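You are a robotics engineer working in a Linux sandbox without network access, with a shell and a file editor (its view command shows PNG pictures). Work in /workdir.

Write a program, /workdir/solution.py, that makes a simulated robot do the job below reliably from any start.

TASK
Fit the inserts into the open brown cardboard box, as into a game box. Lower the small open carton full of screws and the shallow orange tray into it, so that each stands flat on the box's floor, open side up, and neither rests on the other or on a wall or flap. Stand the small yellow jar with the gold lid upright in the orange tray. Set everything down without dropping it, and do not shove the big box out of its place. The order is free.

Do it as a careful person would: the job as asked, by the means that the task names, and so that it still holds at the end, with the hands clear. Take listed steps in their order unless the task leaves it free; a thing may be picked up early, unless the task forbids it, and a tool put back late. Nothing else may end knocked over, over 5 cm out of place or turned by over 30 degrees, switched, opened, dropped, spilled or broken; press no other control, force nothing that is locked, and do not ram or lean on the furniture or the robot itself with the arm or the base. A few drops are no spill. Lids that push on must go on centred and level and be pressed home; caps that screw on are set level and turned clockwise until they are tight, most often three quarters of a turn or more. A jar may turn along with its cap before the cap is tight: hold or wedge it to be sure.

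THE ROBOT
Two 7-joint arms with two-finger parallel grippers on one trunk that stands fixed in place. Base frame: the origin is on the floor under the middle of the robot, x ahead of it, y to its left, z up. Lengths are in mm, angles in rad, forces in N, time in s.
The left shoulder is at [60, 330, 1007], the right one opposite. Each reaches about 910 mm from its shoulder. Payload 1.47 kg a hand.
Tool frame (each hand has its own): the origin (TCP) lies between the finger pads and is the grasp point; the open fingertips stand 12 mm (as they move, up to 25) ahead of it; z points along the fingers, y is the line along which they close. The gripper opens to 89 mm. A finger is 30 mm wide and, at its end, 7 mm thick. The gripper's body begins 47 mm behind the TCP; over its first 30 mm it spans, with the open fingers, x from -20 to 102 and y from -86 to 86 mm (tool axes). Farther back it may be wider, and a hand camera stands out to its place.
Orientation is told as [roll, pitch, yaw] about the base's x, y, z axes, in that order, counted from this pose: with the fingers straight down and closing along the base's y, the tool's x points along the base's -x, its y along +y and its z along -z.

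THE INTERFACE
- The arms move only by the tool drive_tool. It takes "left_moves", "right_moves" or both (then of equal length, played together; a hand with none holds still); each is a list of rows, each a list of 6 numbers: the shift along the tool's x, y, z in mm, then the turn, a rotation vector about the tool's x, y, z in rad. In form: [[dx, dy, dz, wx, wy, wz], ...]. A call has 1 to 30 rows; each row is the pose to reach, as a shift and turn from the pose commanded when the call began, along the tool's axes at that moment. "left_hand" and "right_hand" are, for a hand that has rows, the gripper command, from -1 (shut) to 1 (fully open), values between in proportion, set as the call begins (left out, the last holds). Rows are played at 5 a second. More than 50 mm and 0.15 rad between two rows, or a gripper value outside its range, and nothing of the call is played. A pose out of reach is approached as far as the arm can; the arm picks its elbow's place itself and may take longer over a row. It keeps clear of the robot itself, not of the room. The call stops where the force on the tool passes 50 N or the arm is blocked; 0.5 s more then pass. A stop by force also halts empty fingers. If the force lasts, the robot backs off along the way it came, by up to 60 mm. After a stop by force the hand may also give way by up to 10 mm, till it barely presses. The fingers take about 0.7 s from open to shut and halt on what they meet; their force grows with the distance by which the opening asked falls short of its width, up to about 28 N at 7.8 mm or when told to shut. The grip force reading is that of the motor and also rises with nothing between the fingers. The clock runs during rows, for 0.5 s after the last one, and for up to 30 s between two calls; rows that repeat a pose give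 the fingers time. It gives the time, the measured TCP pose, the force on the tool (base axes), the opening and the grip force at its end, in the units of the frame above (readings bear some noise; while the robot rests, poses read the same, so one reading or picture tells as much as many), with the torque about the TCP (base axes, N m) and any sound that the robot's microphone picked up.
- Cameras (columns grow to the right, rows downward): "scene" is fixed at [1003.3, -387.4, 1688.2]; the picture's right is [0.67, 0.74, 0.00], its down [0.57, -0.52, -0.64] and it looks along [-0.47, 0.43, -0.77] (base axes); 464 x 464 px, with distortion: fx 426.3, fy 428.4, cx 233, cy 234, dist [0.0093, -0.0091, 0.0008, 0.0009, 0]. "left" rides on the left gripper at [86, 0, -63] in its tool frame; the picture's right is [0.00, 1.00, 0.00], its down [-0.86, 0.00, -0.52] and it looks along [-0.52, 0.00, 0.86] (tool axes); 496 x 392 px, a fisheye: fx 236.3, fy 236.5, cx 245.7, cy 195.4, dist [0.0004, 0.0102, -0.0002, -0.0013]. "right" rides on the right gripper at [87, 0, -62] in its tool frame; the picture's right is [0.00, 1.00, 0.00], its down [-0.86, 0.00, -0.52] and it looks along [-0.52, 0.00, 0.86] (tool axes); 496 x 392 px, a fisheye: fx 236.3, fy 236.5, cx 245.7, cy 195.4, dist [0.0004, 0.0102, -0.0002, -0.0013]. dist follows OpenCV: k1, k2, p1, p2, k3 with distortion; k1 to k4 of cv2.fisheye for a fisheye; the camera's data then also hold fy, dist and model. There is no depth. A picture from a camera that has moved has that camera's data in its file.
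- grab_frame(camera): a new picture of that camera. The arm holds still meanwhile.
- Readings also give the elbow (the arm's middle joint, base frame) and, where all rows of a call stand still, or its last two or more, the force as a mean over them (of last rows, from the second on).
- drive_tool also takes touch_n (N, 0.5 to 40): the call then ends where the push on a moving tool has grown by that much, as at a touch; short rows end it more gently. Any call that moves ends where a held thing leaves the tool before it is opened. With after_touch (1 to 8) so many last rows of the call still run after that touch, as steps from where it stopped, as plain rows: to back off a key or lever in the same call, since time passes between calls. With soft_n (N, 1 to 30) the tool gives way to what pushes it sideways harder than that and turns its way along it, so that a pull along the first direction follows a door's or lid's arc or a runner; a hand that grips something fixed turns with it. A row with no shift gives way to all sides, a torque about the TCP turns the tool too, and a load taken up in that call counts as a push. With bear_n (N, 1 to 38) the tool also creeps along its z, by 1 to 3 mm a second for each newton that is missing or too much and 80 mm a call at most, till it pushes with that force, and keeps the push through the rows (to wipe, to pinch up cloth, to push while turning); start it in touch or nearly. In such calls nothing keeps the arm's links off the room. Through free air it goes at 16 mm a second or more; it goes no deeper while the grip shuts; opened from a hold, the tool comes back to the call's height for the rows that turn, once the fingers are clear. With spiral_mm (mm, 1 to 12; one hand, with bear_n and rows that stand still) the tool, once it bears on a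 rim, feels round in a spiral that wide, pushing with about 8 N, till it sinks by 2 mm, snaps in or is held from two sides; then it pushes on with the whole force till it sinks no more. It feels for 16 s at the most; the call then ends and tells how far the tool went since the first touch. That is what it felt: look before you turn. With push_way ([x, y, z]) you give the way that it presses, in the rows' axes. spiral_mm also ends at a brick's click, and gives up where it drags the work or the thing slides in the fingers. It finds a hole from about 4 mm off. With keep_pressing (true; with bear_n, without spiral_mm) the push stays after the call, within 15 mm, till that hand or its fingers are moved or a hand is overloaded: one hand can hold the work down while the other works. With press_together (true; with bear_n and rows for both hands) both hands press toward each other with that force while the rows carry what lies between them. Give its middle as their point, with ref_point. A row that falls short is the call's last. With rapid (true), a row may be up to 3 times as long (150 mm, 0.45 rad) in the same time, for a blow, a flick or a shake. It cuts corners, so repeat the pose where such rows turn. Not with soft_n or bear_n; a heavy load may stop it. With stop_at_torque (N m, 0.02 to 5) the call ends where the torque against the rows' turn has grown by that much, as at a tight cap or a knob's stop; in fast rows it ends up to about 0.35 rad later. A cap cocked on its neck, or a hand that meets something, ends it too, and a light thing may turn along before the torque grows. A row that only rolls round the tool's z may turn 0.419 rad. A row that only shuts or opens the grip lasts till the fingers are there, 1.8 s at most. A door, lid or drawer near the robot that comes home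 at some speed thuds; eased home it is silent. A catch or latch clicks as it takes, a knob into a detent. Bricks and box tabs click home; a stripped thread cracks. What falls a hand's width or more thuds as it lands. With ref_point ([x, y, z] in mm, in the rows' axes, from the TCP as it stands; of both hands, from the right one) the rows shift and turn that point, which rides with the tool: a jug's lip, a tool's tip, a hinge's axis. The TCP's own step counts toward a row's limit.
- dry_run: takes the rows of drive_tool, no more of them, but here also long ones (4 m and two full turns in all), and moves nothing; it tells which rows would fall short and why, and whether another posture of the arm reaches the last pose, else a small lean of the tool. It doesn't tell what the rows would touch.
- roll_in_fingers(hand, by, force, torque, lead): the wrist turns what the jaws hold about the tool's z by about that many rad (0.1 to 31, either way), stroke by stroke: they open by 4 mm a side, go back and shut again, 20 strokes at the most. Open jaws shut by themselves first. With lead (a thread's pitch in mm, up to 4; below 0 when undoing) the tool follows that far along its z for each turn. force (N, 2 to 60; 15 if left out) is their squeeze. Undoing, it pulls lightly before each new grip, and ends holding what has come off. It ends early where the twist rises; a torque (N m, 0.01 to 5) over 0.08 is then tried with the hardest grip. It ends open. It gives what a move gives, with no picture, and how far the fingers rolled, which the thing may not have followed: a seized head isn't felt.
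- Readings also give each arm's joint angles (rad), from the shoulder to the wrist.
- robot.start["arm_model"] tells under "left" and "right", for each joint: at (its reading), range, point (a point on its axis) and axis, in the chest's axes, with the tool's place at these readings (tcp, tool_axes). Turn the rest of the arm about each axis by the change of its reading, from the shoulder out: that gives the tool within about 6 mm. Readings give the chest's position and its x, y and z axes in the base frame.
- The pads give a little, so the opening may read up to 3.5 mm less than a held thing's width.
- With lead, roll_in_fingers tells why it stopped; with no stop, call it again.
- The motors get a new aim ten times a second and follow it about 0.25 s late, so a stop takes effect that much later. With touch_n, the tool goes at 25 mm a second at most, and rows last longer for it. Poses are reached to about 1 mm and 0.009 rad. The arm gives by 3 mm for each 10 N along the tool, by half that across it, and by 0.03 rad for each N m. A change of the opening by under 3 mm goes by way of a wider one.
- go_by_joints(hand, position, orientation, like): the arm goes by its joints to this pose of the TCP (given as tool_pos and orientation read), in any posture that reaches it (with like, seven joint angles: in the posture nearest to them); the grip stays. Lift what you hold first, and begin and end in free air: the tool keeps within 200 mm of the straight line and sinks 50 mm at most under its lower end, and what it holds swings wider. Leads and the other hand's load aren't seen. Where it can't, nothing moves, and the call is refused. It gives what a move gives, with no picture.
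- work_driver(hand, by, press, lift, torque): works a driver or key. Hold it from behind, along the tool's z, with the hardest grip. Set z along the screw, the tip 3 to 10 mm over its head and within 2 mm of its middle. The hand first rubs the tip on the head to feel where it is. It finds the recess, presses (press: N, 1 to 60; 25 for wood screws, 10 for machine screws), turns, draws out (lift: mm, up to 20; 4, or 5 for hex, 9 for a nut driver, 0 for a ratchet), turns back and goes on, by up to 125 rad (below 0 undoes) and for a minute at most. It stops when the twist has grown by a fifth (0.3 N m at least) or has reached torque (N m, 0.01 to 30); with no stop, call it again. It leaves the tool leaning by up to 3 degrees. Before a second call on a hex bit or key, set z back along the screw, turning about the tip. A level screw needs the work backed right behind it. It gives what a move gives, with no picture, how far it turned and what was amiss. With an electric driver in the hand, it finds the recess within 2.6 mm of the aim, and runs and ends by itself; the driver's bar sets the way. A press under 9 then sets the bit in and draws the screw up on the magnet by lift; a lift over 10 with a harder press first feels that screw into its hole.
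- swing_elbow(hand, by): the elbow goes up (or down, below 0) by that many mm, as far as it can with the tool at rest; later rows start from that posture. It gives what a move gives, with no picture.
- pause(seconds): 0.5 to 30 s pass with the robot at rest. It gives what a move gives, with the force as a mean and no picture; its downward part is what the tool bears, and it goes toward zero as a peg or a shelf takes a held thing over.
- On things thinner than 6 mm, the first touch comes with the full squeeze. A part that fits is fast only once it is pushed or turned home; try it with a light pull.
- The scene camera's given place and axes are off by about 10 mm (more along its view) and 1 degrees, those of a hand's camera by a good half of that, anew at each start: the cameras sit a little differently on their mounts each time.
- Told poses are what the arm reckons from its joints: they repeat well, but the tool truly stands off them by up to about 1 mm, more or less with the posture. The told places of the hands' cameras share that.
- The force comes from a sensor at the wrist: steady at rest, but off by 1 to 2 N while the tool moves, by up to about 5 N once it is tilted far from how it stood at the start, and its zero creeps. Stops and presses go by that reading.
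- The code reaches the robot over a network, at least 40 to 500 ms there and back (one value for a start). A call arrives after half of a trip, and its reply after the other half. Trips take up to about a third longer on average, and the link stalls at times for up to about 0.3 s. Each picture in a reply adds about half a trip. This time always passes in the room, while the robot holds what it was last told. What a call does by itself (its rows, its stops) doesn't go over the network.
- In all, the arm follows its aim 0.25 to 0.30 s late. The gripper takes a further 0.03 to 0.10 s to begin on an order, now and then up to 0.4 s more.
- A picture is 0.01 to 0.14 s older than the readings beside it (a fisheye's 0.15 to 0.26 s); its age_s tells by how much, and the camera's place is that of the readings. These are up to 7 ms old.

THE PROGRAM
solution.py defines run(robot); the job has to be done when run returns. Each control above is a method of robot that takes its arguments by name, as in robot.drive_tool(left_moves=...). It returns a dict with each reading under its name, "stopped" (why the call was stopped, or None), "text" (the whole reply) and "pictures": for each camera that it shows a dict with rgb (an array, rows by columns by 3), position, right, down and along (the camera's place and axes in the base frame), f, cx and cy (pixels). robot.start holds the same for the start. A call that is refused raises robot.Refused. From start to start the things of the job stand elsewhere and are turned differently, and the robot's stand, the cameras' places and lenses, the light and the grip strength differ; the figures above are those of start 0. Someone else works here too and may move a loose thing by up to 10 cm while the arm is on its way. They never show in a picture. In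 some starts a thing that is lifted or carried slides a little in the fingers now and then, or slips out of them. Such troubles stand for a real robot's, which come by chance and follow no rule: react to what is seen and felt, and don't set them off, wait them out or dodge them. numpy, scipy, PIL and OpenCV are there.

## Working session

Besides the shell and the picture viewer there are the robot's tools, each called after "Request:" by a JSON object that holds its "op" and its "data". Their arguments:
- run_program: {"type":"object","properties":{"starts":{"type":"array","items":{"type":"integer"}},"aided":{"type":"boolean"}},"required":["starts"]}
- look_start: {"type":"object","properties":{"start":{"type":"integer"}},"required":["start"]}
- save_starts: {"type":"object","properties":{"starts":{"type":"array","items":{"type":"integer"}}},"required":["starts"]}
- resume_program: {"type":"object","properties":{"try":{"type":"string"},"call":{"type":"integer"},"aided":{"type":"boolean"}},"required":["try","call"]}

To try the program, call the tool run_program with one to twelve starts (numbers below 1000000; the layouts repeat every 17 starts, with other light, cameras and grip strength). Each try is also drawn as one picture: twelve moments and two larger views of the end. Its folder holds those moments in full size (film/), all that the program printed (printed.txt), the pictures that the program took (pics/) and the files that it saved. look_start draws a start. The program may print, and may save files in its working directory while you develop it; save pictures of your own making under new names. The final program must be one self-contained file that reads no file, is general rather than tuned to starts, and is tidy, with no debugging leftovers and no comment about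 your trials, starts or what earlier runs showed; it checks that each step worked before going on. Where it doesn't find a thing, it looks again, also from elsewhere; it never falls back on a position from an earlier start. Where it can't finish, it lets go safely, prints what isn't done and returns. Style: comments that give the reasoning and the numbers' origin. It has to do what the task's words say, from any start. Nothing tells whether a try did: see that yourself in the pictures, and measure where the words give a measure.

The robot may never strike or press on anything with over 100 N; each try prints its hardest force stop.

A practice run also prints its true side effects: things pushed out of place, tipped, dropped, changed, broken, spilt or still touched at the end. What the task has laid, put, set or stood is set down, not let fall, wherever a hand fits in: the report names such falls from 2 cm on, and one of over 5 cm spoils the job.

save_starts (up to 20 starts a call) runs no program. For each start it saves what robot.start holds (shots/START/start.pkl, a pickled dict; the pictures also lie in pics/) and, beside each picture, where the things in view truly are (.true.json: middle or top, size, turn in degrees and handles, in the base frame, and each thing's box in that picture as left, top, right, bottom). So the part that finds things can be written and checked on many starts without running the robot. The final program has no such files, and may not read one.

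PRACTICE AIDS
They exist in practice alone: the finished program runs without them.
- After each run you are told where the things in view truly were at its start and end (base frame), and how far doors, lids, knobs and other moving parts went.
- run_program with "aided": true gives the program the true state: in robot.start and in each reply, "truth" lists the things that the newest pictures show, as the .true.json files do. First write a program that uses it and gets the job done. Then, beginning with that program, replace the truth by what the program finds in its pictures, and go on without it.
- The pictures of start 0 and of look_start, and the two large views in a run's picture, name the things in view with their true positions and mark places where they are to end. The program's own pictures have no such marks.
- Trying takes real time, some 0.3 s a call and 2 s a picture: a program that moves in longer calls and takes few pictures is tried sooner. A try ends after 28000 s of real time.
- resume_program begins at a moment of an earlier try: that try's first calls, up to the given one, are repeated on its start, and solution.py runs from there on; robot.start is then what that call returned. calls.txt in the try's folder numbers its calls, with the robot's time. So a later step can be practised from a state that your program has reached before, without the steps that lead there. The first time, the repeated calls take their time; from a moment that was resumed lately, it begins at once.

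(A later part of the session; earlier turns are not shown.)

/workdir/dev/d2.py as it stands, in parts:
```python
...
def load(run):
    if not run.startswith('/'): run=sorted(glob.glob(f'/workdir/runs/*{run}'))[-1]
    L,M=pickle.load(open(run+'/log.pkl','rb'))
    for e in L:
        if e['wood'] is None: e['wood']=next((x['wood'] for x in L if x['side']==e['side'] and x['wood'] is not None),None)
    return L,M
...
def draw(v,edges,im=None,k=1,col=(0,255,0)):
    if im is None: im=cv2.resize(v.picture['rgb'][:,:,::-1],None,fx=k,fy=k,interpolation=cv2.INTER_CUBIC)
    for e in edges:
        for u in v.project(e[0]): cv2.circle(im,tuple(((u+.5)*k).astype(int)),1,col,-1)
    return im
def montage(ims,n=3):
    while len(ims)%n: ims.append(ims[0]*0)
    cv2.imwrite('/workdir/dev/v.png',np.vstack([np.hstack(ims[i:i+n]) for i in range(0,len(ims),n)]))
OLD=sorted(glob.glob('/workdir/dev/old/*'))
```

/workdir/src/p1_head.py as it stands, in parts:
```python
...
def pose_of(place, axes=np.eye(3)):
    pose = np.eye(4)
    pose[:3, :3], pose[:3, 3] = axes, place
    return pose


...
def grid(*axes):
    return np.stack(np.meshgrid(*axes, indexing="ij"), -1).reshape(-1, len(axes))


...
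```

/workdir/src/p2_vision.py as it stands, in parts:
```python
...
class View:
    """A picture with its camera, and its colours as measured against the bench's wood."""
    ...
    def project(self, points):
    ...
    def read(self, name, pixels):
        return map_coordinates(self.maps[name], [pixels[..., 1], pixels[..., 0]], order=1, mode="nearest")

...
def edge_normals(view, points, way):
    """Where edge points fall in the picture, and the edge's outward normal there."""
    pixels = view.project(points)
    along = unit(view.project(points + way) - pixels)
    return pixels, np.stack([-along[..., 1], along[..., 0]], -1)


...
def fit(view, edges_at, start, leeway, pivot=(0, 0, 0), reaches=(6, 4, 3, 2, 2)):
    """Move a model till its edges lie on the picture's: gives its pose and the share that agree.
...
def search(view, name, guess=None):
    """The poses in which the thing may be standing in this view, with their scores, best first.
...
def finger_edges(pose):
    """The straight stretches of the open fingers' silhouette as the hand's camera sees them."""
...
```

Request:
{"op": "run_program", "data": {"starts": [100,101,102,103,104,105,106,107,108,109,110,111], "aided": true}}

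```text
start 100: the program ran to its end; ended at 244 s after 95 calls; force stops 0; side effects: none; picture: runs/014_start100/film.png
truly, at the start (base frame, mm): box of wood screws middle [646.0, 285.0, 876.0], turned 110.0 degrees; carton top [580.0, 23.0, 856.0], turned -92.0 degrees; orange sponge dish middle [653.0, -293.0, 861.0], turned 95.0 degrees; small wax jar middle [550.0, -410.0, 885.0], turned -90.0 degrees; orange sponge dish top [653.0, -293.0, 853.0], turned 95.0 degrees; open cardboard box middle [577.0, 21.0, 930.0], turned -92.0 degrees; wax jar lid middle [550.0, -410.0, 918.0], turned -90.0 degrees
truly, at the end (base frame, mm): box of wood screws middle [559.0, 49.0, 882.0], turned 178.0 degrees; carton top [580.0, 23.0, 856.0], turned -92.0 degrees; orange sponge dish middle [563.0, -41.0, 867.0], turned -2.0 degrees; small wax jar middle [580.0, -36.0, 895.0], turned -1.0 degrees; orange sponge dish top [563.0, -41.0, 859.0], turned -2.0 degrees; knurled brass nut middle [740.0, -420.0, 859.0], turned -90.0 degrees
truly, parts that move: nail slides from 0 (shut) to 26 (open) mm: 0 at the start, 0 to 0 on the way, 0 at the end; red wire's sleeve slides from -45 (shut) to 45 (open) mm: 0 at the start, 0 to 0 on the way, 0 at the end; blue wire's sleeve slides from -45 (shut) to 45 (open) mm: 0 at the start, 0 to 0 on the way, 0 at the end
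Done: carton and tray stand in the box, the jar in the tray.

start 101: the program ran to its end; ended at 26 s after 9 calls; force stops 0; side effects: none; picture: runs/014_start101/film.png
truly, at the start (base frame, mm): box of wood screws middle [753.0, 380.0, 876.0], turned -142.0 degrees; carton top [600.0, 0.0, 856.0], turned -90.0 degrees; orange sponge dish middle [550.0, -227.0, 861.0], turned -153.0 degrees; small wax jar middle [550.0, -460.0, 885.0], turned -90.0 degrees; orange sponge dish top [550.0, -227.0, 853.0], turned -153.0 degrees; wax jar lid middle [550.0, -460.0, 918.0], turned -90.0 degrees; open cardboard box middle [597.0, -2.0, 930.0], turned -90.0 degrees; lamp arm middle [758.0, -233.0, 862.0], turned -89.0 degrees
truly, at the end (base frame, mm): box of wood screws middle [753.0, 380.0, 876.0], turned -142.0 degrees; carton top [600.0, 0.0, 856.0], turned -90.0 degrees; orange sponge dish middle [550.0, -227.0, 861.0], turned -153.0 degrees; small wax jar middle [550.0, -460.0, 885.0], turned -90.0 degrees; orange sponge dish top [550.0, -227.0, 853.0], turned -153.0 degrees; wax jar lid middle [550.0, -460.0, 918.0], turned -90.0 degrees; open cardboard box middle [597.0, -2.0, 930.0], turned -90.0 degrees
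Giving up: the right arm doesn't reach [ 430.  -20. 1200.]
Not done: the tray isn't seen standing in the box; the carton isn't seen standing in the box; the jar isn't seen standing in the box

start 102: the program ran to its end; ended at 221 s after 102 calls; force stops 0; side effects: none; picture: runs/014_start102/film.png
truly, at the start (base frame, mm): box of wood screws middle [675.0, 423.0, 876.0], turned -135.0 degrees; carton top [546.0, 71.0, 856.0], turned 85.0 degrees; orange sponge dish middle [605.0, -302.0, 861.0], turned 170.0 degrees; small wax jar middle [550.0, -410.0, 885.0], turned -90.0 degrees; orange sponge dish top [605.0, -302.0, 853.0], turned 170.0 degrees; open cardboard box middle [549.0, 73.0, 930.0], turned 85.0 degrees; wax jar lid middle [550.0, -410.0, 918.0], turned -90.0 degrees
truly, at the end (base frame, mm): box of wood screws middle [525.0, 98.0, 882.0], turned 175.0 degrees; carton top [546.0, 71.0, 856.0], turned 85.0 degrees; orange sponge dish middle [525.0, 8.0, 867.0], turned 175.0 degrees; small wax jar middle [542.0, 15.0, 895.0], turned -5.0 degrees; orange sponge dish top [525.0, 8.0, 859.0], turned 175.0 degrees; open cardboard box middle [549.0, 73.0, 930.0], turned 85.0 degrees; knurled brass nut middle [740.0, -420.0, 859.0], turned -90.0 degrees
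truly, parts that move: red wire's sleeve slides from -45 (shut) to 45 (open) mm: 0 at the start, 0 to 0 on the way, 0 at the end; blue wire's sleeve slides from -45 (shut) to 45 (open) mm: 0 at the start, 0 to 0 on the way, 0 at the end; nail slides from 0 (shut) to 26 (open) mm: 0 at the start, 0 to 0 on the way, 0 at the end
tray: it has been moved
Done: carton and tray stand in the box, the jar in the tray.

start 103: the program ran to its end; ended at 226 s after 106 calls; force stops 0; side effects: none; picture: runs/014_start103/film.png
truly, at the start (base frame, mm): box of wood screws middle [707.0, 536.0, 876.0], turned -23.0 degrees; carton top [551.0, 109.0, 856.0], turned 99.0 degrees; orange sponge dish middle [521.0, -222.0, 861.0], turned 35.0 degrees; small wax jar middle [550.0, -360.0, 885.0], turned -90.0 degrees; orange sponge dish top [521.0, -222.0, 853.0], turned 35.0 degrees; open cardboard box middle [553.0, 111.0, 930.0], turned 99.0 degrees; wax jar lid middle [550.0, -360.0, 918.0], turned -90.0 degrees
truly, at the end (base frame, mm): box of wood screws middle [524.0, 129.0, 882.0], turned 9.0 degrees; carton top [551.0, 109.0, 856.0], turned 99.0 degrees; orange sponge dish middle [546.0, 42.0, 867.0], turned 9.0 degrees; small wax jar middle [562.0, 49.0, 895.0], turned 10.0 degrees; orange sponge dish top [546.0, 42.0, 859.0], turned 9.0 degrees; open cardboard box middle [553.0, 111.0, 930.0], turned 99.0 degrees; wax jar lid middle [562.0, 49.0, 928.0], turned 10.0 degrees; knurled brass nut middle [740.0, -370.0, 859.0], turned -90.0 degrees
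truly, parts that move: red wire's sleeve slides from -45 (shut) to 45 (open) mm: 0 at the start, 0 to 0 on the way, 0 at the end; blue wire's sleeve slides from -45 (shut) to 45 (open) mm: 0 at the start, 0 to 0 on the way, 0 at the end; nail slides from 0 (shut) to 26 (open) mm: 0 at the start, 0 to 0 on the way, 0 at the end
tray: it has been moved
Done: carton and tray stand in the box, the jar in the tray.

start 104: the program ran to its end; ended at 210 s after 95 calls; force stops 0; side effects: none; picture: runs/014_start104/film.png
truly, at the start (base frame, mm): box of wood screws middle [465.0, 442.0, 876.0], turned -89.0 degrees; carton top [300.0, 50.0, 856.0], turned -90.0 degrees; orange sponge dish middle [254.0, -216.0, 861.0], turned 150.0 degrees; small wax jar middle [250.0, -410.0, 885.0], turned -90.0 degrees; orange sponge dish top [254.0, -216.0, 853.0], turned 150.0 degrees; open cardboard box middle [297.0, 48.0, 930.0], turned -90.0 degrees; brass hub cover middle [455.0, -10.0, 877.0], turned -89.0 degrees; pine block middle [520.0, 160.0, 885.0], turned -94.0 degrees; wax jar lid middle [250.0, -410.0, 918.0], turned -90.0 degrees; lamp arm middle [458.0, -183.0, 862.0], turned -89.0 degrees; cross screwdriver middle [640.0, 110.0, 865.0], turned -78.0 degrees; patched board middle [620.0, -100.0, 859.0], turned -84.0 degrees; knurled brass nut middle [440.0, -420.0, 859.0], turned -90.0 degrees; solid wire splice middle [566.0, -290.0, 854.0], turned -82.0 degrees; red wire's sleeve middle [566.0, -290.0, 854.0], slid to 0.0 (shut -45.0, open 45.0); solid wire splice middle [611.0, -300.0, 854.0], turned -95.0 degrees
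truly, at the end (base frame, mm): box of wood screws middle [279.0, 75.0, 882.0], turned 180.0 degrees; carton top [300.0, 50.0, 856.0], turned -90.0 degrees; orange sponge dish middle [285.0, -15.0, 867.0], turned 0.0 degrees; small wax jar middle [300.0, -6.0, 895.0], turned 23.0 degrees; orange sponge dish top [285.0, -15.0, 859.0], turned 0.0 degrees; knurled brass nut middle [440.0, -420.0, 859.0], turned -90.0 degrees; brass hub cover middle [450.0, -505.0, 856.0], turned -90.0 degrees; nail middle [520.0, 160.0, 932.0], slid to 0.0 (shut 0.0, open 26.0); red wire's sleeve middle [566.0, -290.0, 854.0], slid to 0.0 (shut -45.0, open 45.0); solid wire splice middle [566.0, -290.0, 854.0], turned -82.0 degrees; lamp arm middle [458.0, -183.0, 862.0], turned -89.0 degrees; blue wire's sleeve middle [611.0, -300.0, 854.0], slid to 0.0 (shut -45.0, open 45.0); solid wire splice middle [611.0, -300.0, 854.0], turned -95.0 degrees; pine block middle [520.0, 160.0, 885.0], turned -94.0 degrees; washer middle [640.0, -410.0, 851.0], turned -90.0 degrees; phone middle [510.0, -628.0, 854.0], turned -115.0 degrees
truly, parts that move: red wire's sleeve slides from -45 (shut) to 45 (open) mm: 0 at the start, 0 to 0 on the way, 0 at the end; blue wire's sleeve slides from -45 (shut) to 45 (open) mm: 0 at the start, 0 to 0 on the way, 0 at the end; nail slides from 0 (shut) to 26 (open) mm: 0 at the start, 0 to 0 on the way, 0 at the end
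Done: carton and tray stand in the box, the jar in the tray.

start 105: the program ran to its end; ended at 228 s after 109 calls; force stops 0; side effects: none; picture: runs/014_start105/film.png
truly, at the start (base frame, mm): box of wood screws middle [241.0, 460.0, 876.0], turned 9.0 degrees; carton top [263.0, 43.0, 856.0], turned -97.0 degrees; orange sponge dish middle [298.0, -298.0, 861.0], turned -136.0 degrees; small wax jar middle [250.0, -410.0, 885.0], turned -90.0 degrees; orange sponge dish top [298.0, -298.0, 853.0], turned -136.0 degrees; open cardboard box middle [260.0, 41.0, 930.0], turned -97.0 degrees; brass hub cover middle [455.0, -10.0, 877.0], turned -89.0 degrees; nail middle [520.0, 160.0, 932.0], slid to 0.0 (shut 0.0, open 26.0); wax jar lid middle [250.0, -410.0, 918.0], turned -90.0 degrees; pine block middle [520.0, 160.0, 885.0], turned -94.0 degrees; knurled brass nut middle [440.0, -420.0, 859.0], turned -90.0 degrees; lamp arm middle [458.0, -183.0, 862.0], turned -89.0 degrees; brass hub cover middle [450.0, -505.0, 856.0], turned -90.0 degrees; solid wire splice middle [566.0, -290.0, 854.0], turned -82.0 degrees; red wire's sleeve middle [566.0, -290.0, 854.0], slid to 0.0 (shut -45.0, open 45.0); cross screwdriver middle [640.0, 110.0, 865.0], turned -78.0 degrees
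truly, at the end (base frame, mm): box of wood screws middle [245.0, 70.0, 882.0], turned -7.0 degrees; carton top [263.0, 43.0, 856.0], turned -97.0 degrees; orange sponge dish middle [240.0, -19.0, 867.0], turned 173.0 degrees; small wax jar middle [257.0, -13.0, 895.0], turned 15.0 degrees; orange sponge dish top [240.0, -19.0, 859.0], turned 173.0 degrees; knurled brass nut middle [440.0, -420.0, 859.0], turned -90.0 degrees; brass hub cover middle [450.0, -505.0, 856.0], turned -90.0 degrees; nail middle [520.0, 160.0, 932.0], slid to 0.0 (shut 0.0, open 26.0); red wire's sleeve middle [566.0, -290.0, 854.0], slid to 0.0 (shut -45.0, open 45.0); solid wire splice middle [566.0, -290.0, 854.0], turned -82.0 degrees; lamp arm middle [458.0, -183.0, 862.0], turned -89.0 degrees; blue wire's sleeve middle [611.0, -300.0, 854.0], slid to 0.0 (shut -45.0, open 45.0); solid wire splice middle [611.0, -300.0, 854.0], turned -95.0 degrees; pine block middle [520.0, 160.0, 885.0], turned -94.0 degrees; washer middle [640.0, -410.0, 851.0], turned -90.0 degrees; phone middle [510.0, -628.0, 854.0], turned -115.0 degrees
truly, parts that move: nail slides from 0 (shut) to 26 (open) mm: 0 at the start, 0 to 0 on the way, 0 at the end; red wire's sleeve slides from -45 (shut) to 45 (open) mm: 0 at the start, 0 to 0 on the way, 0 at the end; blue wire's sleeve slides from -45 (shut) to 45 (open) mm: 0 at the start, 0 to 0 on the way, 0 at the end
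tray: it has been moved
Done: carton and tray stand in the box, the jar in the tray.

start 106: the program ran to its end; ended at 245 s after 95 calls; force stops 0; side effects: none; picture: runs/014_start106/film.png
truly, at the start (base frame, mm): box of wood screws middle [683.0, 556.0, 876.0], turned -171.0 degrees; carton top [600.0, 100.0, 856.0], turned -90.0 degrees; orange sponge dish middle [592.0, -235.0, 861.0], turned 153.0 degrees; small wax jar middle [550.0, -360.0, 885.0], turned -90.0 degrees; orange sponge dish top [592.0, -235.0, 853.0], turned 153.0 degrees; open cardboard box middle [597.0, 98.0, 930.0], turned -90.0 degrees; wax jar lid middle [550.0, -360.0, 918.0], turned -90.0 degrees; brass hub cover middle [755.0, 40.0, 877.0], turned -89.0 degrees
truly, at the end (base frame, mm): box of wood screws middle [584.0, 126.0, 882.0], turned -179.0 degrees; carton top [600.0, 100.0, 856.0], turned -90.0 degrees; orange sponge dish middle [585.0, 36.0, 867.0], turned -180.0 degrees; small wax jar middle [601.0, 43.0, 895.0], turned 0.0 degrees; orange sponge dish top [585.0, 36.0, 859.0], turned -180.0 degrees; open cardboard box middle [597.0, 98.0, 930.0], turned -90.0 degrees; knurled brass nut middle [740.0, -370.0, 859.0], turned -90.0 degrees
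truly, parts that move: nail slides from 0 (shut) to 26 (open) mm: 0 at the start, 0 to 0 on the way, 0 at the end; red wire's sleeve slides from -45 (shut) to 45 (open) mm: 0 at the start, 0 to 0 on the way, 0 at the end; blue wire's sleeve slides from -45 (shut) to 45 (open) mm: 0 at the start, 0 to 0 on the way, 0 at the end
Done: carton and tray stand in the box, the jar in the tray.

start 107: the program ran to its end; ended at 227 s after 99 calls; force stops 0; side effects: none; picture: runs/014_start107/film.png
truly, at the start (base frame, mm): box of wood screws middle [589.0, 298.0, 876.0], turned -132.0 degrees; orange sponge dish middle [642.0, -257.0, 861.0], turned -81.0 degrees; small wax jar middle [550.0, -410.0, 885.0], turned -90.0 degrees; orange sponge dish top [642.0, -257.0, 853.0], turned -81.0 degrees; wax jar lid middle [550.0, -410.0, 918.0], turned -90.0 degrees; open cardboard box middle [597.0, 48.0, 930.0], turned -90.0 degrees; lamp arm middle [758.0, -183.0, 862.0], turned -89.0 degrees
truly, at the end (base frame, mm): box of wood screws middle [576.0, 74.0, 882.0], turned 180.0 degrees; carton top [600.0, 50.0, 856.0], turned -90.0 degrees; orange sponge dish middle [585.0, -15.0, 867.0], turned -180.0 degrees; small wax jar middle [603.0, -10.0, 895.0], turned 0.0 degrees; orange sponge dish top [585.0, -15.0, 859.0], turned -180.0 degrees; knurled brass nut middle [740.0, -420.0, 859.0], turned -90.0 degrees
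truly, parts that move: nail slides from 0 (shut) to 26 (open) mm: 0 at the start, 0 to 0 on the way, 0 at the end; red wire's sleeve slides from -45 (shut) to 45 (open) mm: 0 at the start, 0 to 0 on the way, 0 at the end; blue wire's sleeve slides from -45 (shut) to 45 (open) mm: 0 at the start, 0 to 0 on the way, 0 at the end
Done: carton and tray stand in the box, the jar in the tray.

start 108: the program ran to its end; ended at 228 s after 106 calls; force stops 1, the hardest at 50 N; side effects: none; picture: runs/014_start108/film.png
truly, at the start (base frame, mm): box of wood screws middle [697.0, 441.0, 876.0], turned -30.0 degrees; carton top [581.0, 119.0, 856.0], turned 90.0 degrees; orange sponge dish middle [612.0, -263.0, 861.0], turned -45.0 degrees; small wax jar middle [550.0, -410.0, 885.0], turned -90.0 degrees; orange sponge dish top [612.0, -263.0, 853.0], turned -45.0 degrees; open cardboard box middle [584.0, 121.0, 930.0], turned 90.0 degrees; wax jar lid middle [550.0, -410.0, 918.0], turned -90.0 degrees
truly, at the end (base frame, mm): box of wood screws middle [556.0, 144.0, 882.0], turned 0.0 degrees; carton top [581.0, 119.0, 856.0], turned 90.0 degrees; orange sponge dish middle [566.0, 54.0, 867.0], turned 1.0 degrees; small wax jar middle [582.0, 63.0, 895.0], turned 1.0 degrees; orange sponge dish top [566.0, 54.0, 859.0], turned 1.0 degrees; open cardboard box middle [584.0, 121.0, 930.0], turned 90.0 degrees; wax jar lid middle [582.0, 63.0, 928.0], turned 1.0 degrees; knurled brass nut middle [740.0, -420.0, 859.0], turned -90.0 degrees
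truly, parts that move: nail slides from 0 (shut) to 26 (open) mm: 0 at the start, 0 to 0 on the way, 0 at the end; red wire's sleeve slides from -45 (shut) to 45 (open) mm: 0 at the start, 0 to 0 on the way, 0 at the end; blue wire's sleeve slides from -45 (shut) to 45 (open) mm: 0 at the start, 0 to 0 on the way, 0 at the end
carton: the arm stopped: stopped in row 1 (left hand): the force on the tool passed its limit at 50 N (the readings are from after the stop); the commanded pose is now the measured one
Done: carton and tray stand in the box, the jar in the tray.

start 109: the program ran to its end; ended at 210 s after 88 calls; force stops 0; side effects: none; picture: runs/014_start109/film.png
truly, at the start (base frame, mm): box of wood screws middle [630.0, 362.0, 876.0], turned -126.0 degrees; carton top [600.0, 50.0, 856.0], turned -90.0 degrees; orange sponge dish middle [537.0, -314.0, 861.0], turned -3.0 degrees; small wax jar middle [550.0, -410.0, 885.0], turned -90.0 degrees; orange sponge dish top [537.0, -314.0, 853.0], turned -3.0 degrees; open cardboard box middle [597.0, 48.0, 930.0], turned -90.0 degrees; wax jar lid middle [550.0, -410.0, 918.0], turned -90.0 degrees; brass hub cover middle [755.0, -10.0, 877.0], turned -89.0 degrees
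truly, at the end (base frame, mm): box of wood screws middle [577.0, 76.0, 882.0], turned -180.0 degrees; carton top [600.0, 50.0, 856.0], turned -90.0 degrees; orange sponge dish middle [586.0, -14.0, 867.0], turned 0.0 degrees; small wax jar middle [602.0, -7.0, 895.0], turned 0.0 degrees; orange sponge dish top [586.0, -14.0, 859.0], turned 0.0 degrees; knurled brass nut middle [740.0, -420.0, 859.0], turned -90.0 degrees
truly, parts that move: nail slides from 0 (shut) to 26 (open) mm: 0 at the start, 0 to 0 on the way, 0 at the end; red wire's sleeve slides from -45 (shut) to 45 (open) mm: 0 at the start, 0 to 0 on the way, 0 at the end; blue wire's sleeve slides from -45 (shut) to 45 (open) mm: 0 at the start, 0 to 0 on the way, 0 at the end
Done: carton and tray stand in the box, the jar in the tray.

start 110: the program ran to its end; ended at 221 s after 95 calls; force stops 0; side effects: none; picture: runs/014_start110/film.png
truly, at the start (base frame, mm): box of wood screws middle [759.0, 401.0, 876.0], turned 126.0 degrees; orange sponge dish middle [518.0, -195.0, 861.0], turned 85.0 degrees; small wax jar middle [550.0, -460.0, 885.0], turned -90.0 degrees; orange sponge dish top [518.0, -195.0, 853.0], turned 85.0 degrees; open cardboard box middle [561.0, 34.0, 930.0], turned 88.0 degrees; wax jar lid middle [550.0, -460.0, 918.0], turned -90.0 degrees
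truly, at the end (base frame, mm): box of wood screws middle [538.0, 57.0, 882.0], turned 177.0 degrees; carton top [558.0, 32.0, 856.0], turned 88.0 degrees; orange sponge dish middle [538.0, -33.0, 867.0], turned 178.0 degrees; small wax jar middle [555.0, -25.0, 895.0], turned -4.0 degrees; orange sponge dish top [538.0, -33.0, 859.0], turned 178.0 degrees
truly, parts that move: nail slides from 0 (shut) to 26 (open) mm: 0 at the start, 0 to 0 on the way, 0 at the end; red wire's sleeve slides from -45 (shut) to 45 (open) mm: 0 at the start, 0 to 0 on the way, 0 at the end; blue wire's sleeve slides from -45 (shut) to 45 (open) mm: 0 at the start, 0 to 0 on the way, 0 at the end
Done: carton and tray stand in the box, the jar in the tray.

start 111: the program ran to its end; ended at 214 s after 97 calls; force stops 0; side effects: none; picture: runs/014_start111/film.png
truly, at the start (base frame, mm): box of wood screws middle [236.0, 412.0, 876.0], turned 81.0 degrees; carton top [305.0, 26.0, 856.0], turned -91.0 degrees; orange sponge dish middle [255.0, -278.0, 861.0], turned 125.0 degrees; small wax jar middle [300.0, -460.0, 885.0], turned -90.0 degrees; orange sponge dish top [255.0, -278.0, 853.0], turned 125.0 degrees; nail middle [570.0, 110.0, 932.0], slid to 0.0 (shut 0.0, open 26.0); brass hub cover middle [505.0, -60.0, 877.0], turned -89.0 degrees; open cardboard box middle [302.0, 24.0, 930.0], turned -91.0 degrees; pine block middle [570.0, 110.0, 885.0], turned -94.0 degrees; wax jar lid middle [300.0, -460.0, 918.0], turned -90.0 degrees; lamp arm middle [508.0, -233.0, 862.0], turned -89.0 degrees; cross screwdriver middle [690.0, 60.0, 865.0], turned -78.0 degrees; knurled brass nut middle [490.0, -470.0, 859.0], turned -90.0 degrees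; patched board middle [670.0, -150.0, 859.0], turned -84.0 degrees; solid wire splice middle [616.0, -340.0, 854.0], turned -82.0 degrees; red wire's sleeve middle [616.0, -340.0, 854.0], slid to 0.0 (shut -45.0, open 45.0)
truly, at the end (base frame, mm): box of wood screws middle [282.0, 51.0, 882.0], turned -1.0 degrees; carton top [305.0, 26.0, 856.0], turned -91.0 degrees; orange sponge dish middle [288.0, -39.0, 867.0], turned 179.0 degrees; small wax jar middle [305.0, -32.0, 895.0], turned 22.0 degrees; orange sponge dish top [288.0, -39.0, 859.0], turned 179.0 degrees; knurled brass nut middle [490.0, -470.0, 859.0], turned -90.0 degrees; brass hub cover middle [500.0, -555.0, 856.0], turned -90.0 degrees; lamp arm middle [508.0, -233.0, 862.0], turned -89.0 degrees; red wire's sleeve middle [616.0, -340.0, 854.0], slid to 0.0 (shut -45.0, open 45.0); solid wire splice middle [616.0, -340.0, 854.0], turned -82.0 degrees; blue wire's sleeve middle [661.0, -350.0, 854.0], slid to 0.0 (shut -45.0, open 45.0); solid wire splice middle [661.0, -350.0, 854.0], turned -95.0 degrees; washer middle [690.0, -460.0, 851.0], turned -90.0 degrees; pine block middle [570.0, 110.0, 885.0], turned -94.0 degrees; phone middle [560.0, -678.0, 854.0], turned -115.0 degrees; wax jar lid middle [305.0, -32.0, 928.0], turned 22.0 degrees
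truly, parts that move: nail slides from 0 (shut) to 26 (open) mm: 0 at the start, 0 to 0 on the way, 0 at the end; red wire's sleeve slides from -45 (shut) to 45 (open) mm: 0 at the start, 0 to 0 on the way, 0 at the end; blue wire's sleeve slides from -45 (shut) to 45 (open) mm: 0 at the start, 0 to 0 on the way, 0 at the end
Done: carton and tray stand in the box, the jar in the tray.
```

```bash
cd /workdir && cat dev/ls.py; python3 dev/sum.py 014; python3 dev/ls.py 014_start101 0 100 m; python3 - <<'P'
import pickle,numpy as np
np.set_printoptions(precision=2,suppress=True,linewidth=170)
E=pickle.load(open('/workdir/runs/014_start101/extra.pkl','rb'))
for j,el,t in E: print(j,el)
print(E[1][2][:1500])
P
```

```text
exec(open('/workdir/dev/d2.py').read())
L,M=load(sys.argv[1]); t0,t1=(float(a) for a in sys.argv[2:4]) if len(sys.argv)>3 else (0,1e9)
ev=[]
for i,e in enumerate(L):
    T=truths(e); s=''
    for n,g,p in e['spots']:
        s+=f' {n}:'+('None' if p is None else f'{p[:2,3].round()}{np.degrees(yaw_of(p)):.0f}')+(f' true{T[n][:3,3].round()}{np.degrees(yaw_of(T[n])):.0f}' if n in T else '')
    ev.append((e['time']+.01,f"   PIC {i} {e['tag'][-28:]}{s}"))
if 'm' in sys.argv:
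    for t,side,goal,place,w,F,stop,tag in M: ev.append((t,f"{t:.0f} {side[0]} {tag[-24:]} {place.round()} dz={place[2]-goal[2]:.1f} w={w} F={F.round()} {(stop or '')[:60]}"))
for t,s in sorted(ev):
    if t0<=t<=t1: print(s)
14_start100 tH[11 41 21]t0 cH[ 4  1 13]t0 jH[-1  0 21]t2 err 0.3 3.7 1.3 1.5 touch 0.0/0N -0.2/-5N 1.1/0N
14_start101 err touch
14_start102 MOVED tray pic7 see_again/look z897 [ 605. -302.]->[ 659. -219.] 3 tH[11 41 20]t0 cH[ 5  0 13]t1 jH[-1  0 22]t2 err 0.4 4.1 1.5 1.5 touch 6.1/1N -0.6/0N 0.3/-5N 1.2/0N
14_start103 MOVED tray pic7 see_again/look z881 [ 521. -222.]->[ 604. -230.] -2 tH[10 41 20]t4 cH[ 3  0 13]t0 jH[-2  0 21]t7 err 1.6 3.3 2.0 2.3 touch 0.3/0N -0.4/-5N 0.7/0N
14_start104 tH[11 41 20]t1 cH[ 5 -1 14]t0 jH[ 0  0 21]t0 err 1.4 3.3 2.6 1.5 touch 0.3/1N 0.3/-5N 0.7/0N
14_start105 MOVED tray pic7 see_again/look z881 [ 298. -298.]->[ 337. -226.] 1 tH[12 41 20]t0 cH[ 4  0 14]t1 jH[ 2  1 21]t0 err 1.4 3.6 5.3 2.6 touch 0.0/1N 0.3/-5N 0.6/0N
14_start106 tH[13 42 21]t9 cH[ 5 -2 18]t0 jH[ 0  0 22]t13 err 1.4 3.8 3.0 2.2 touch -0.1/-0N 4.4/-5N 1.0/0N
14_start107 tH[ 9 39 21]t4 cH[ 5  0 13]t0 jH[-1  0 21]t8 err 0.3 4.5 2.4 2.1 touch -0.1/0N 0.4/-4N 0.6/0N
14_start108 tH[12 41 21]t9 MOVED carton pic14 pick/find/look z1150 [697. 441.]->[701. 442.] 0 cH[ 2  0 18]t0 jH[ 1  0 22]t13 err 1.1 2.4 3.8 1.4 touch 0.5/1N -5.1/2N 4.5/-5N 1.0/0N
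14_start109 tH[13 42 21]t4 cH[ 4  0 13]t0 jH[ 0  1 21]t8 err 1.0 4.3 2.2 2.3 touch 0.5/1N 0.3/-5N 0.6/0N
14_start110 tH[11 41 21]t0 cH[ 6 -1 17]t0 jH[ 0  0 22]t0 err 2.3 2.5 2.6 0.9 touch 0.3/0N 4.3/-4N 1.3/1N
14_start111 tH[11 41 20]t0 cH[ 3  0 14]t0 jH[ 0  0 22]t0 err 0.6 2.1 2.7 1.7 touch 0.2/0N 0.5/-5N 1.3/1N
12 r rvey/calibrate/travel/go [ 450. -419. 1220.] dz=-0.2 w=88.8 F=[-0.  0. -0.] 
   PIC 0 survey/calibrate
19 r rvey/calibrate/travel/go [ 438.  -28. 1200.] dz=0.1 w=88.8 F=[13. -8.  2.] 
20 r rvey/calibrate/travel/go [ 436.  -25. 1201.] dz=0.6 w=88.8 F=[ 23. -13.   4.] 
21 r rvey/calibrate/travel/go [ 433.  -24. 1201.] dz=1.0 w=88.8 F=[ 28. -15.   6.] 
25 r ear_hands/park/travel/go [ 426. -388. 1164.] dz=14.4 w=88.8 F=[ 0.  0. -0.] 
26 r ear_hands/park/travel/go [ 400. -399. 1149.] dz=-0.6 w=88.8 F=[0. 0. 0.] 
[ 0.04 -0.14 -0.23  1.45 -0.03  1.83  1.37] [  71.  -340.9 1304.1]
[ 0.47  0.15  0.23  1.17 -0.    1.83 -0.83] [ 140.1 -275.9 1289. ]
[ 0.48  0.15  0.23  1.18 -0.02  1.82 -0.84] [ 138.1 -275.9 1289.3]
[ 0.48  0.14  0.23  1.19 -0.02  1.81 -0.84] [ 135.8 -276.9 1290. ]
[ 0.11 -0.36 -0.18  1.84 -0.1   1.61 -0.18] [   5.9 -346.2 1298.8]
[ 0.08 -0.41 -0.2   1.91 -0.08  1.63 -0.12] [ -10.2 -346.  1296. ]
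time: 18.7
left_tool_pos: [381.4, 77.7, 1165.9]
left_orientation: [-0.021, -0.033, 0.005]
left_wrist_force: [-13.3, 7.9, -1.9]
left_moment: [-0.8, -1.28, 0.24]
left_grip_width: 88.8
left_gripper_force: 0.0
left_joint angles: [0.74, -0.218, -0.059, 1.707, -0.017, 1.613, -2.456]
left_elbow: [53.0, 340.8, 1304.0]
right_tool_pos: [437.7, -28.1, 1200.1]
right_orientation: [-0.026, 0.017, -1.625]
right_wrist_force: [13.1, -8.2, 2.0]
right_moment: [0.77, 0.92, -1.17]
right_grip_width: 88.8
right_gripper_force: 0.0
right_joint angles: [0.468, 0.155, 0.225, 1.173, -0.003, 1.826, -0.827]
right_elbow: [140.1, -275.9, 1289.0]
right joints allow a turn about the tool's z of: [3.84, -2.094]
chest position: [0.1, -0.0, 1007.0]
chest axes: [[1.0, 0.0, 0.0], [0.0, 1.0, 0.0], [0.0, 0.0, 1.0]]
```

```bash
cd /workdir && python3 dev/ls.py 014_start108 85 150 m | cut -c1-230
```

```text
85 r insert/put_in/lower/go [553.  94. 903.] dz=0.7 w=2.8 F=[ 0.  0. -0.] 
88 r insert/put_in/lower/go [553.  95. 888.] dz=10.5 w=2.8 F=[ 0. -0.  1.] stopped in row 10 (right hand): the force on the tool change
   PIC 9 insert/put_in/release2
90 r in/release2/release/grip [554.  94. 887.] dz=-0.3 w=16.0 F=[ 0. -0.  0.] 
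93 r release2/release/rise/go [ 553.   95. 1090.] dz=-0.1 w=16.0 F=[ 0. -0.  0.] 
95 r views_into_box/travel/go [ 580.  118. 1121.] dz=0.6 w=88.8 F=[ 0.  0. -0.] 
   PIC 10 inspect/views_into_box/look tray:[566.  53.]-179 true[566.  54. 856.]1
97 r use/park/rise/go [ 581.  119. 1149.] dz=-0.7 w=88.8 F=[ 0. -0. -0.] 
102 r use/park/travel/go [ 400. -400. 1149.] dz=-1.0 w=88.8 F=[ 0. -0. -0.] 
105 l pick/find/travel/go [ 696.  446. 1149.] dz=-1.2 w=88.8 F=[ 0. -0. -0.] 
   PIC 11 insert/pick/find/look carton:[700. 439.]150 true[697. 441. 850.]-30
109 l insert/pick/travel/go [ 696.  440. 1090.] dz=-0.3 w=88.8 F=[-0.  0. -0.] 
111 l insert/pick/go [696. 440. 960.] dz=-0.3 w=88.8 F=[0. 0. 0.] 
   PIC 12 insert/pick/see_again/look carton:[698. 440.]150 true[697. 441. 850.]-30
113 l insert/pick/go [695. 442. 955.] dz=0.4 w=88.8 F=[-0. -0.  0.] 
117 l insert/pick/go [695. 442. 890.] dz=-0.2 w=88.8 F=[-0. -0. -0.] 
   PIC 13 insert/pick/see_again/look carton:[698. 441.]150 true[697. 441. 850.]-30
119 l insert/pick/grip [695. 443. 895.] dz=4.9 w=66.9 F=[-2. -0.  2.] stopped in row 1 (left hand): the force on the tool passed i
122 l rise/go [ 696.  442. 1089.] dz=-1.2 w=66.9 F=[-0.  0. -5.] 
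125 l pick/find/travel/go [ 694.  442. 1150.] dz=0.5 w=88.8 F=[-0. -0. -0.] 
   PIC 14 insert/pick/find/look carton:[704. 440.]150 true[701. 442. 850.]-30
128 l insert/pick/travel/go [ 701.  443. 1090.] dz=0.2 w=88.8 F=[-0.  0.  0.] 
130 l insert/pick/go [700. 442. 960.] dz=-0.1 w=88.8 F=[-0. -0. -0.] 
   PIC 15 insert/pick/see_again/look carton:[703. 441.]149 true[701. 442. 850.]-30
132 l insert/pick/go [699. 444. 955.] dz=-0.4 w=88.8 F=[-0.  0. -0.] 
136 l insert/pick/go [699. 443. 891.] dz=0.7 w=88.8 F=[-1.  0. -0.] 
   PIC 16 insert/pick/see_again/look carton:[702. 442.]150 true[701. 442. 850.]-30
139 l insert/pick/grip [700. 443. 894.] dz=3.8 w=66.9 F=[-1. -1.  6.] 
140 l insert/go [698. 443. 906.] dz=-4.2 w=66.9 F=[-0.  0. -5.] 
141 l insert/go [700. 444. 910.] dz=-0.2 w=66.9 F=[-0.  0. -6.] 
144 l _into_box/travel/rise/go [ 699.  443. 1091.] dz=0.9 w=66.9 F=[-0.  0. -6.] 
149 l views_into_box/travel/go [ 581.  118. 1096.] dz=0.5 w=66.9 F=[-0.  0. -6.] 
   PIC 17 t/put_in/views_into_box/look
```

```bash
cd /workdir && python3 - <<'P'
exec(open('/workdir/dev/d2.py').read())
import re
for run in sorted(glob.glob('runs/013_*')+glob.glob('runs/014_*')):
    L,M=load('/workdir/'+run); E=pickle.load(open(run+'/extra.pkl','rb'))
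    o=[]
    for k,(m,x) in enumerate(zip(M,E)):
        t,side,goal,place,w,F,stop,tag=m
        if tag.endswith('pick/grip'):
            gf=re.search(side+r'_gripper_force: ([\d.]+)',x[2]).group(1)
            o.append(f"w{w:.1f} dz{place[2]-goal[2]:.1f} Fz{F[2]:.0f} g{gf}")
    print(run[-8:],' | '.join(o))
P
grep -n "" runs/014_start108/calls.txt | sed -n 48,58p | cut -c1-260
```

```text
_start30 w2.7 dz0.2 Fz0 g24.9 | w67.2 dz3.5 Fz12 g27.7 | w44.4 dz0.3 Fz0 g27.7
_start37 w2.7 dz0.2 Fz0 g25.1 | w72.1 dz0.2 Fz0 g27.8 | w44.4 dz0.2 Fz3 g28.3
_start38 w3.0 dz0.2 Fz0 g20.2 | w72.2 dz0.3 Fz0 g22.7 | w44.4 dz0.2 Fz0 g22.4
_start39 w3.0 dz0.4 Fz0 g22.7 | w72.2 dz0.2 Fz-0 g25.4 | w44.4 dz0.2 Fz0 g26.1
_start40 w2.8 dz0.2 Fz-1 g24.2 | w72.0 dz0.3 Fz0 g28.1 | w44.4 dz0.5 Fz-1 g27.9
_start41 w2.7 dz0.1 Fz0 g17.7 | w72.0 dz0.3 Fz0 g21.0 | w44.3 dz0.6 Fz3 g20.3
_start42 w2.8 dz-0.2 Fz0 g24.8 | w72.0 dz0.5 Fz2 g27.4 | w44.4 dz0.4 Fz0 g27.8
_start44 w2.8 dz-0.3 Fz0 g21.0 | w72.0 dz0.3 Fz0 g23.6 | w44.4 dz0.4 Fz0 g23.9
_start45 w2.9 dz0.3 Fz-0 g19.7 | w72.0 dz0.1 Fz1 g23.1 | w44.5 dz0.1 Fz-0 g22.9
_start46 w2.9 dz0.3 Fz0 g24.6 | w70.0 dz2.5 Fz4 g27.1 | w44.4 dz0.1 Fz-0 g27.8
_start47 w2.7 dz0.2 Fz-0 g24.7 | w72.0 dz0.3 Fz2 g27.8 | w44.4 dz0.1 Fz0 g27.8
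_start48 w2.9 dz0.3 Fz0 g24.8 | w72.0 dz0.4 Fz0 g27.9 | w44.5 dz0.2 Fz0 g28.0
start100 w2.8 dz0.2 Fz0 g25.4 | w72.0 dz0.3 Fz0 g28.5 | w44.4 dz0.2 Fz-0 g27.6
start101 
start102 w2.7 dz0.0 Fz0 g25.4 | w72.1 dz0.3 Fz4 g28.2 | w44.4 dz0.3 Fz0 g27.6
start103 w2.8 dz0.3 Fz0 g22.9 | w71.9 dz0.2 Fz0 g26.2 | w44.3 dz0.1 Fz0 g25.8
start104 w2.8 dz0.1 Fz-0 g24.9 | w72.0 dz0.4 Fz2 g27.7 | w44.0 dz0.2 Fz-0 g28.3
start105 w2.8 dz0.2 Fz0 g24.8 | w72.5 dz-0.2 Fz-0 g27.9 | w44.3 dz0.1 Fz0 g28.1
start106 w2.7 dz0.1 Fz-0 g24.7 | w67.2 dz4.1 Fz6 g27.7 | w44.4 dz0.2 Fz-0 g27.8
start107 w2.9 dz0.3 Fz-0 g19.3 | w71.9 dz0.2 Fz0 g22.0 | w44.4 dz0.4 Fz-0 g21.7
start108 w2.8 dz0.1 Fz0 g24.8 | w66.9 dz4.9 Fz2 g27.5 | w66.9 dz3.8 Fz6 g27.8 | w44.5 dz0.3 Fz0 g27.7
start109 w2.8 dz0.2 Fz-0 g24.9 | w72.0 dz0.0 Fz2 g28.0 | w44.5 dz0.4 Fz-0 g27.6
start110 w2.8 dz0.3 Fz0 g23.1 | w66.8 dz4.0 Fz5 g25.4 | w44.5 dz0.5 Fz0 g26.3
start111 w2.8 dz0.0 Fz0 g21.4 | w72.0 dz0.2 Fz1 g24.2 | w44.4 dz0.3 Fz0 g23.6
48:48 113.1 s drive_tool
49:49 116.7 s drive_tool
50:50 116.8 s grab_frame
51:51 118.8 s drive_tool
52:52 122.5 s drive_tool
53:53 123.5 s swing_elbow
54:54 125.0 s drive_tool
55:55 125.1 s grab_frame
56:56 126.6 s swing_elbow
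57:57 128.1 s drive_tool
58:58 130.4 s drive_tool
```

```bash
cd /workdir && python3 - <<'P'
exec(open('/workdir/dev/d2.py').read())
L,M=load('014_start101'); e=L[0]
v=View(e['pic'],e['told'])
im=cv2.resize(e['pic']['rgb'][:,:,::-1],None,fx=2,fy=2,interpolation=cv2.INTER_CUBIC)
view=v
shifts = grid(*[np.arange(-18, 18.1, 1.5)] * 3)
(points, way, _, _), = finger_edges(np.eye(4))
pixels, normals = view.project(points + shifts[:, None]), edge_normals(view, points, way)[1]
darker = view.read("light", pixels + 3 * normals) - view.read("light", pixels - 3 * normals)
start = pose_of(shifts[np.clip(darker, -0.7, 0.7).mean(1).argmax()])
seen, support = fit(view, finger_edges, start, [10, 10, 10, 0.012, 0.012, 0.012],pivot=view.eye - start[:3, 3], reaches=(4, 3, 2, 2))
print(start[:3,3],seen[:3,3],support)
im=draw(v,finger_edges(seen),im,k=2); cv2.imwrite('dev/v.png',im)
P
```

```text
[-7.5 -7.5 10.5] [-7.23 -7.7  12.77] 0.6527777777777778
```

View /workdir/dev/v.png

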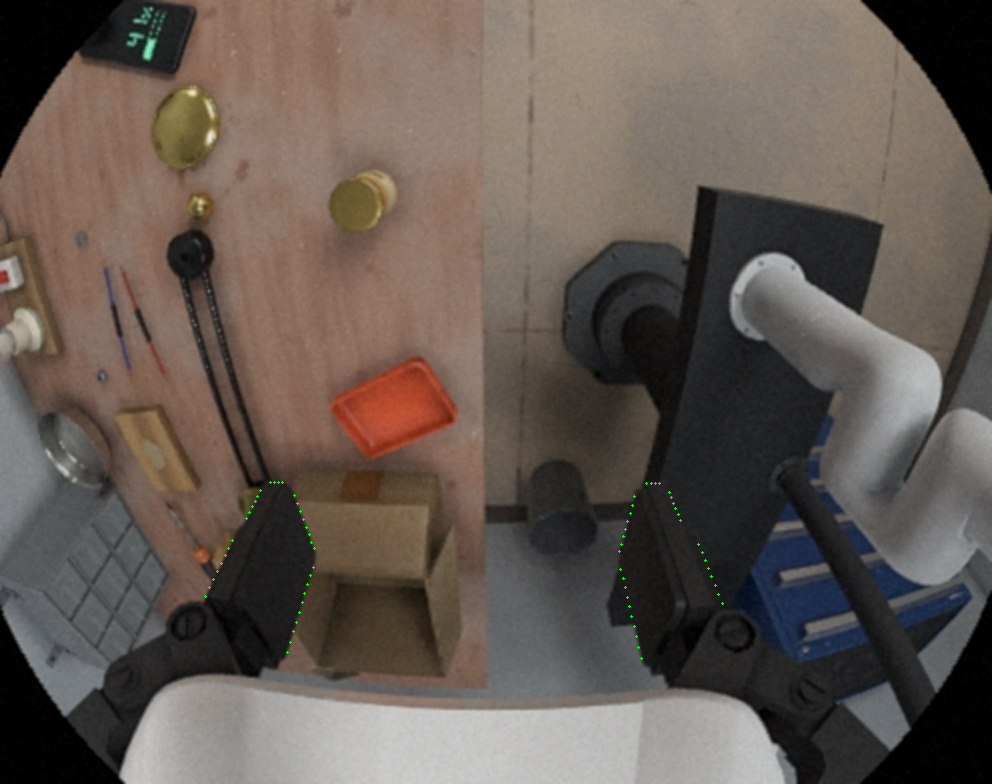

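```bash
cd /workdir && python3 - <<'P'
import pickle,glob,numpy as np
np.set_printoptions(precision=2,suppress=True,linewidth=170)
for s in range(17):
    d=pickle.load(open(f'shots/{s}/start.pkl','rb'))
    print(s,np.round(d['left_tool_pos']),np.round(d['left_orientation'],1),np.round(d['right_tool_pos']),np.round(d['right_orientation'],1), np.round(d['left_joint angles'][6],2),np.round(d['right_joint angles'][6],2))
import re
for run in sorted(glob.glob('runs/013_*')+glob.glob('runs/014_*')):
    E=pickle.load(open(run+'/extra.pkl','rb'))
    print(run[-8:],int(run.split('start')[1])%17,re.search(r'left_tool_pos: (.*)',E[0][2]).group(1))
P
```

```text
0 [ 380.   95. 1097.] [ 0. -0.  0.] [ 330. -210. 1186.] [0. 0. 0.] -2.47 -2.39
1 [ 366.  141. 1134.] [0. 0. 0.] [ 364. -143. 1156.] [0. 0. 0.] -2.42 -2.46
2 [ 374.  116. 1144.] [ 0. -0. -0.] [ 398. -236. 1089.] [0. 0. 0.] -2.48 -2.43
3 [ 390.   32. 1058.] [0. 0. 0.] [ 346. -307. 1150.] [ 0. -0.  0.] -2.42 -2.45
4 [ 357.  160. 1175.] [ 0.  0. -0.] [ 352. -173. 1134.] [0. 0. 0.] -2.46 -2.43
5 [ 378.  101. 1100.] [ 0.  0. -0.] [ 390. -247. 1109.] [0. 0. 0.] -2.49 -2.43
6 [ 373.  119. 1129.] [-0.  0.  0.] [ 339. -195. 1177.] [0. 0. 0.] -2.52 -2.4
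7 [ 386.   66. 1180.] [ 0.  0. -0.] [ 373. -275. 1092.] [0. 0. 0.] -2.47 -2.43
8 [ 382.  568. 1128.] [0. 0. 0.] [ 404. -227. 1088.] [-0. -0. -0.] 2.48 -2.43
9 [ 392.    9. 1136.] [0. 0. 0.] [ 293. -260. 1181.] [-0.  0. -0.] -2.38 -2.41
10 [ 385.   70. 1114.] [0. 0. 0.] [ 325. -218. 1133.] [-0.  0.  0.] -2.47 -2.4
11 [ 374.  118. 1138.] [0. 0. 0.] [ 431. -249. 1152.] [ 0.  0. -0.] -2.47 -2.48
12 [ 384.   75. 1178.] [0. 0. 0.] [ 344. -187. 1170.] [0. 0. 0.] -2.48 -2.41
13 [ 380.   95. 1180.] [0. 0. 0.] [ 362. -150. 1107.] [ 0. -0.  0.] -2.49 -2.45
14 [ 379.   96. 1142.] [ 0.  0. -0.] [ 334. -206. 1139.] [ 0.  0. -0.] -2.48 -2.4
15 [ 397.  546. 1105.] [0. 0. 0.] [ 337. -200. 1148.] [-0.  0.  0.] 2.54 -2.41
16 [ 390.  558. 1161.] [ 0.  0. -0.] [ 381. -262. 1114.] [0. 0. 0.] 2.5 -2.44
_start30 13 [461.4, 654.1, 1106.2]
_start37 3 [388.9, 45.9, 1098.5]
_start38 4 [355.9, 162.9, 1179.2]
_start39 5 [378.0, 102.2, 1128.9]
_start40 6 [379.4, 96.3, 1107.7]
_start41 7 [316.7, 44.6, 1155.9]
_start42 8 [383.0, 80.6, 1122.0]
_start44 10 [390.2, 37.1, 1080.1]
_start45 11 [360.5, 154.1, 1159.6]
_start46 12 [383.0, 81.4, 1133.6]
_start47 13 [368.6, 131.5, 1186.2]
_start48 14 [361.3, 151.2, 1161.3]
start100 15 [317.3, 45.4, 1142.9]
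start101 16 [384.5, 75.8, 1166.0]
start102 0 [374.8, 114.3, 1102.6]
start103 1 [364.8, 142.0, 1131.4]
start104 2 [383.9, 73.9, 1089.4]
start105 3 [389.5, 43.6, 1079.2]
start106 4 [375.6, 108.9, 1088.8]
start107 5 [381.6, 86.4, 1166.0]
start108 6 [377.9, 101.5, 1157.7]
start109 7 [457.7, 68.9, 1136.4]
start110 8 [382.5, 81.3, 1121.7]
start111 9 [462.4, 15.1, 1082.5]
```

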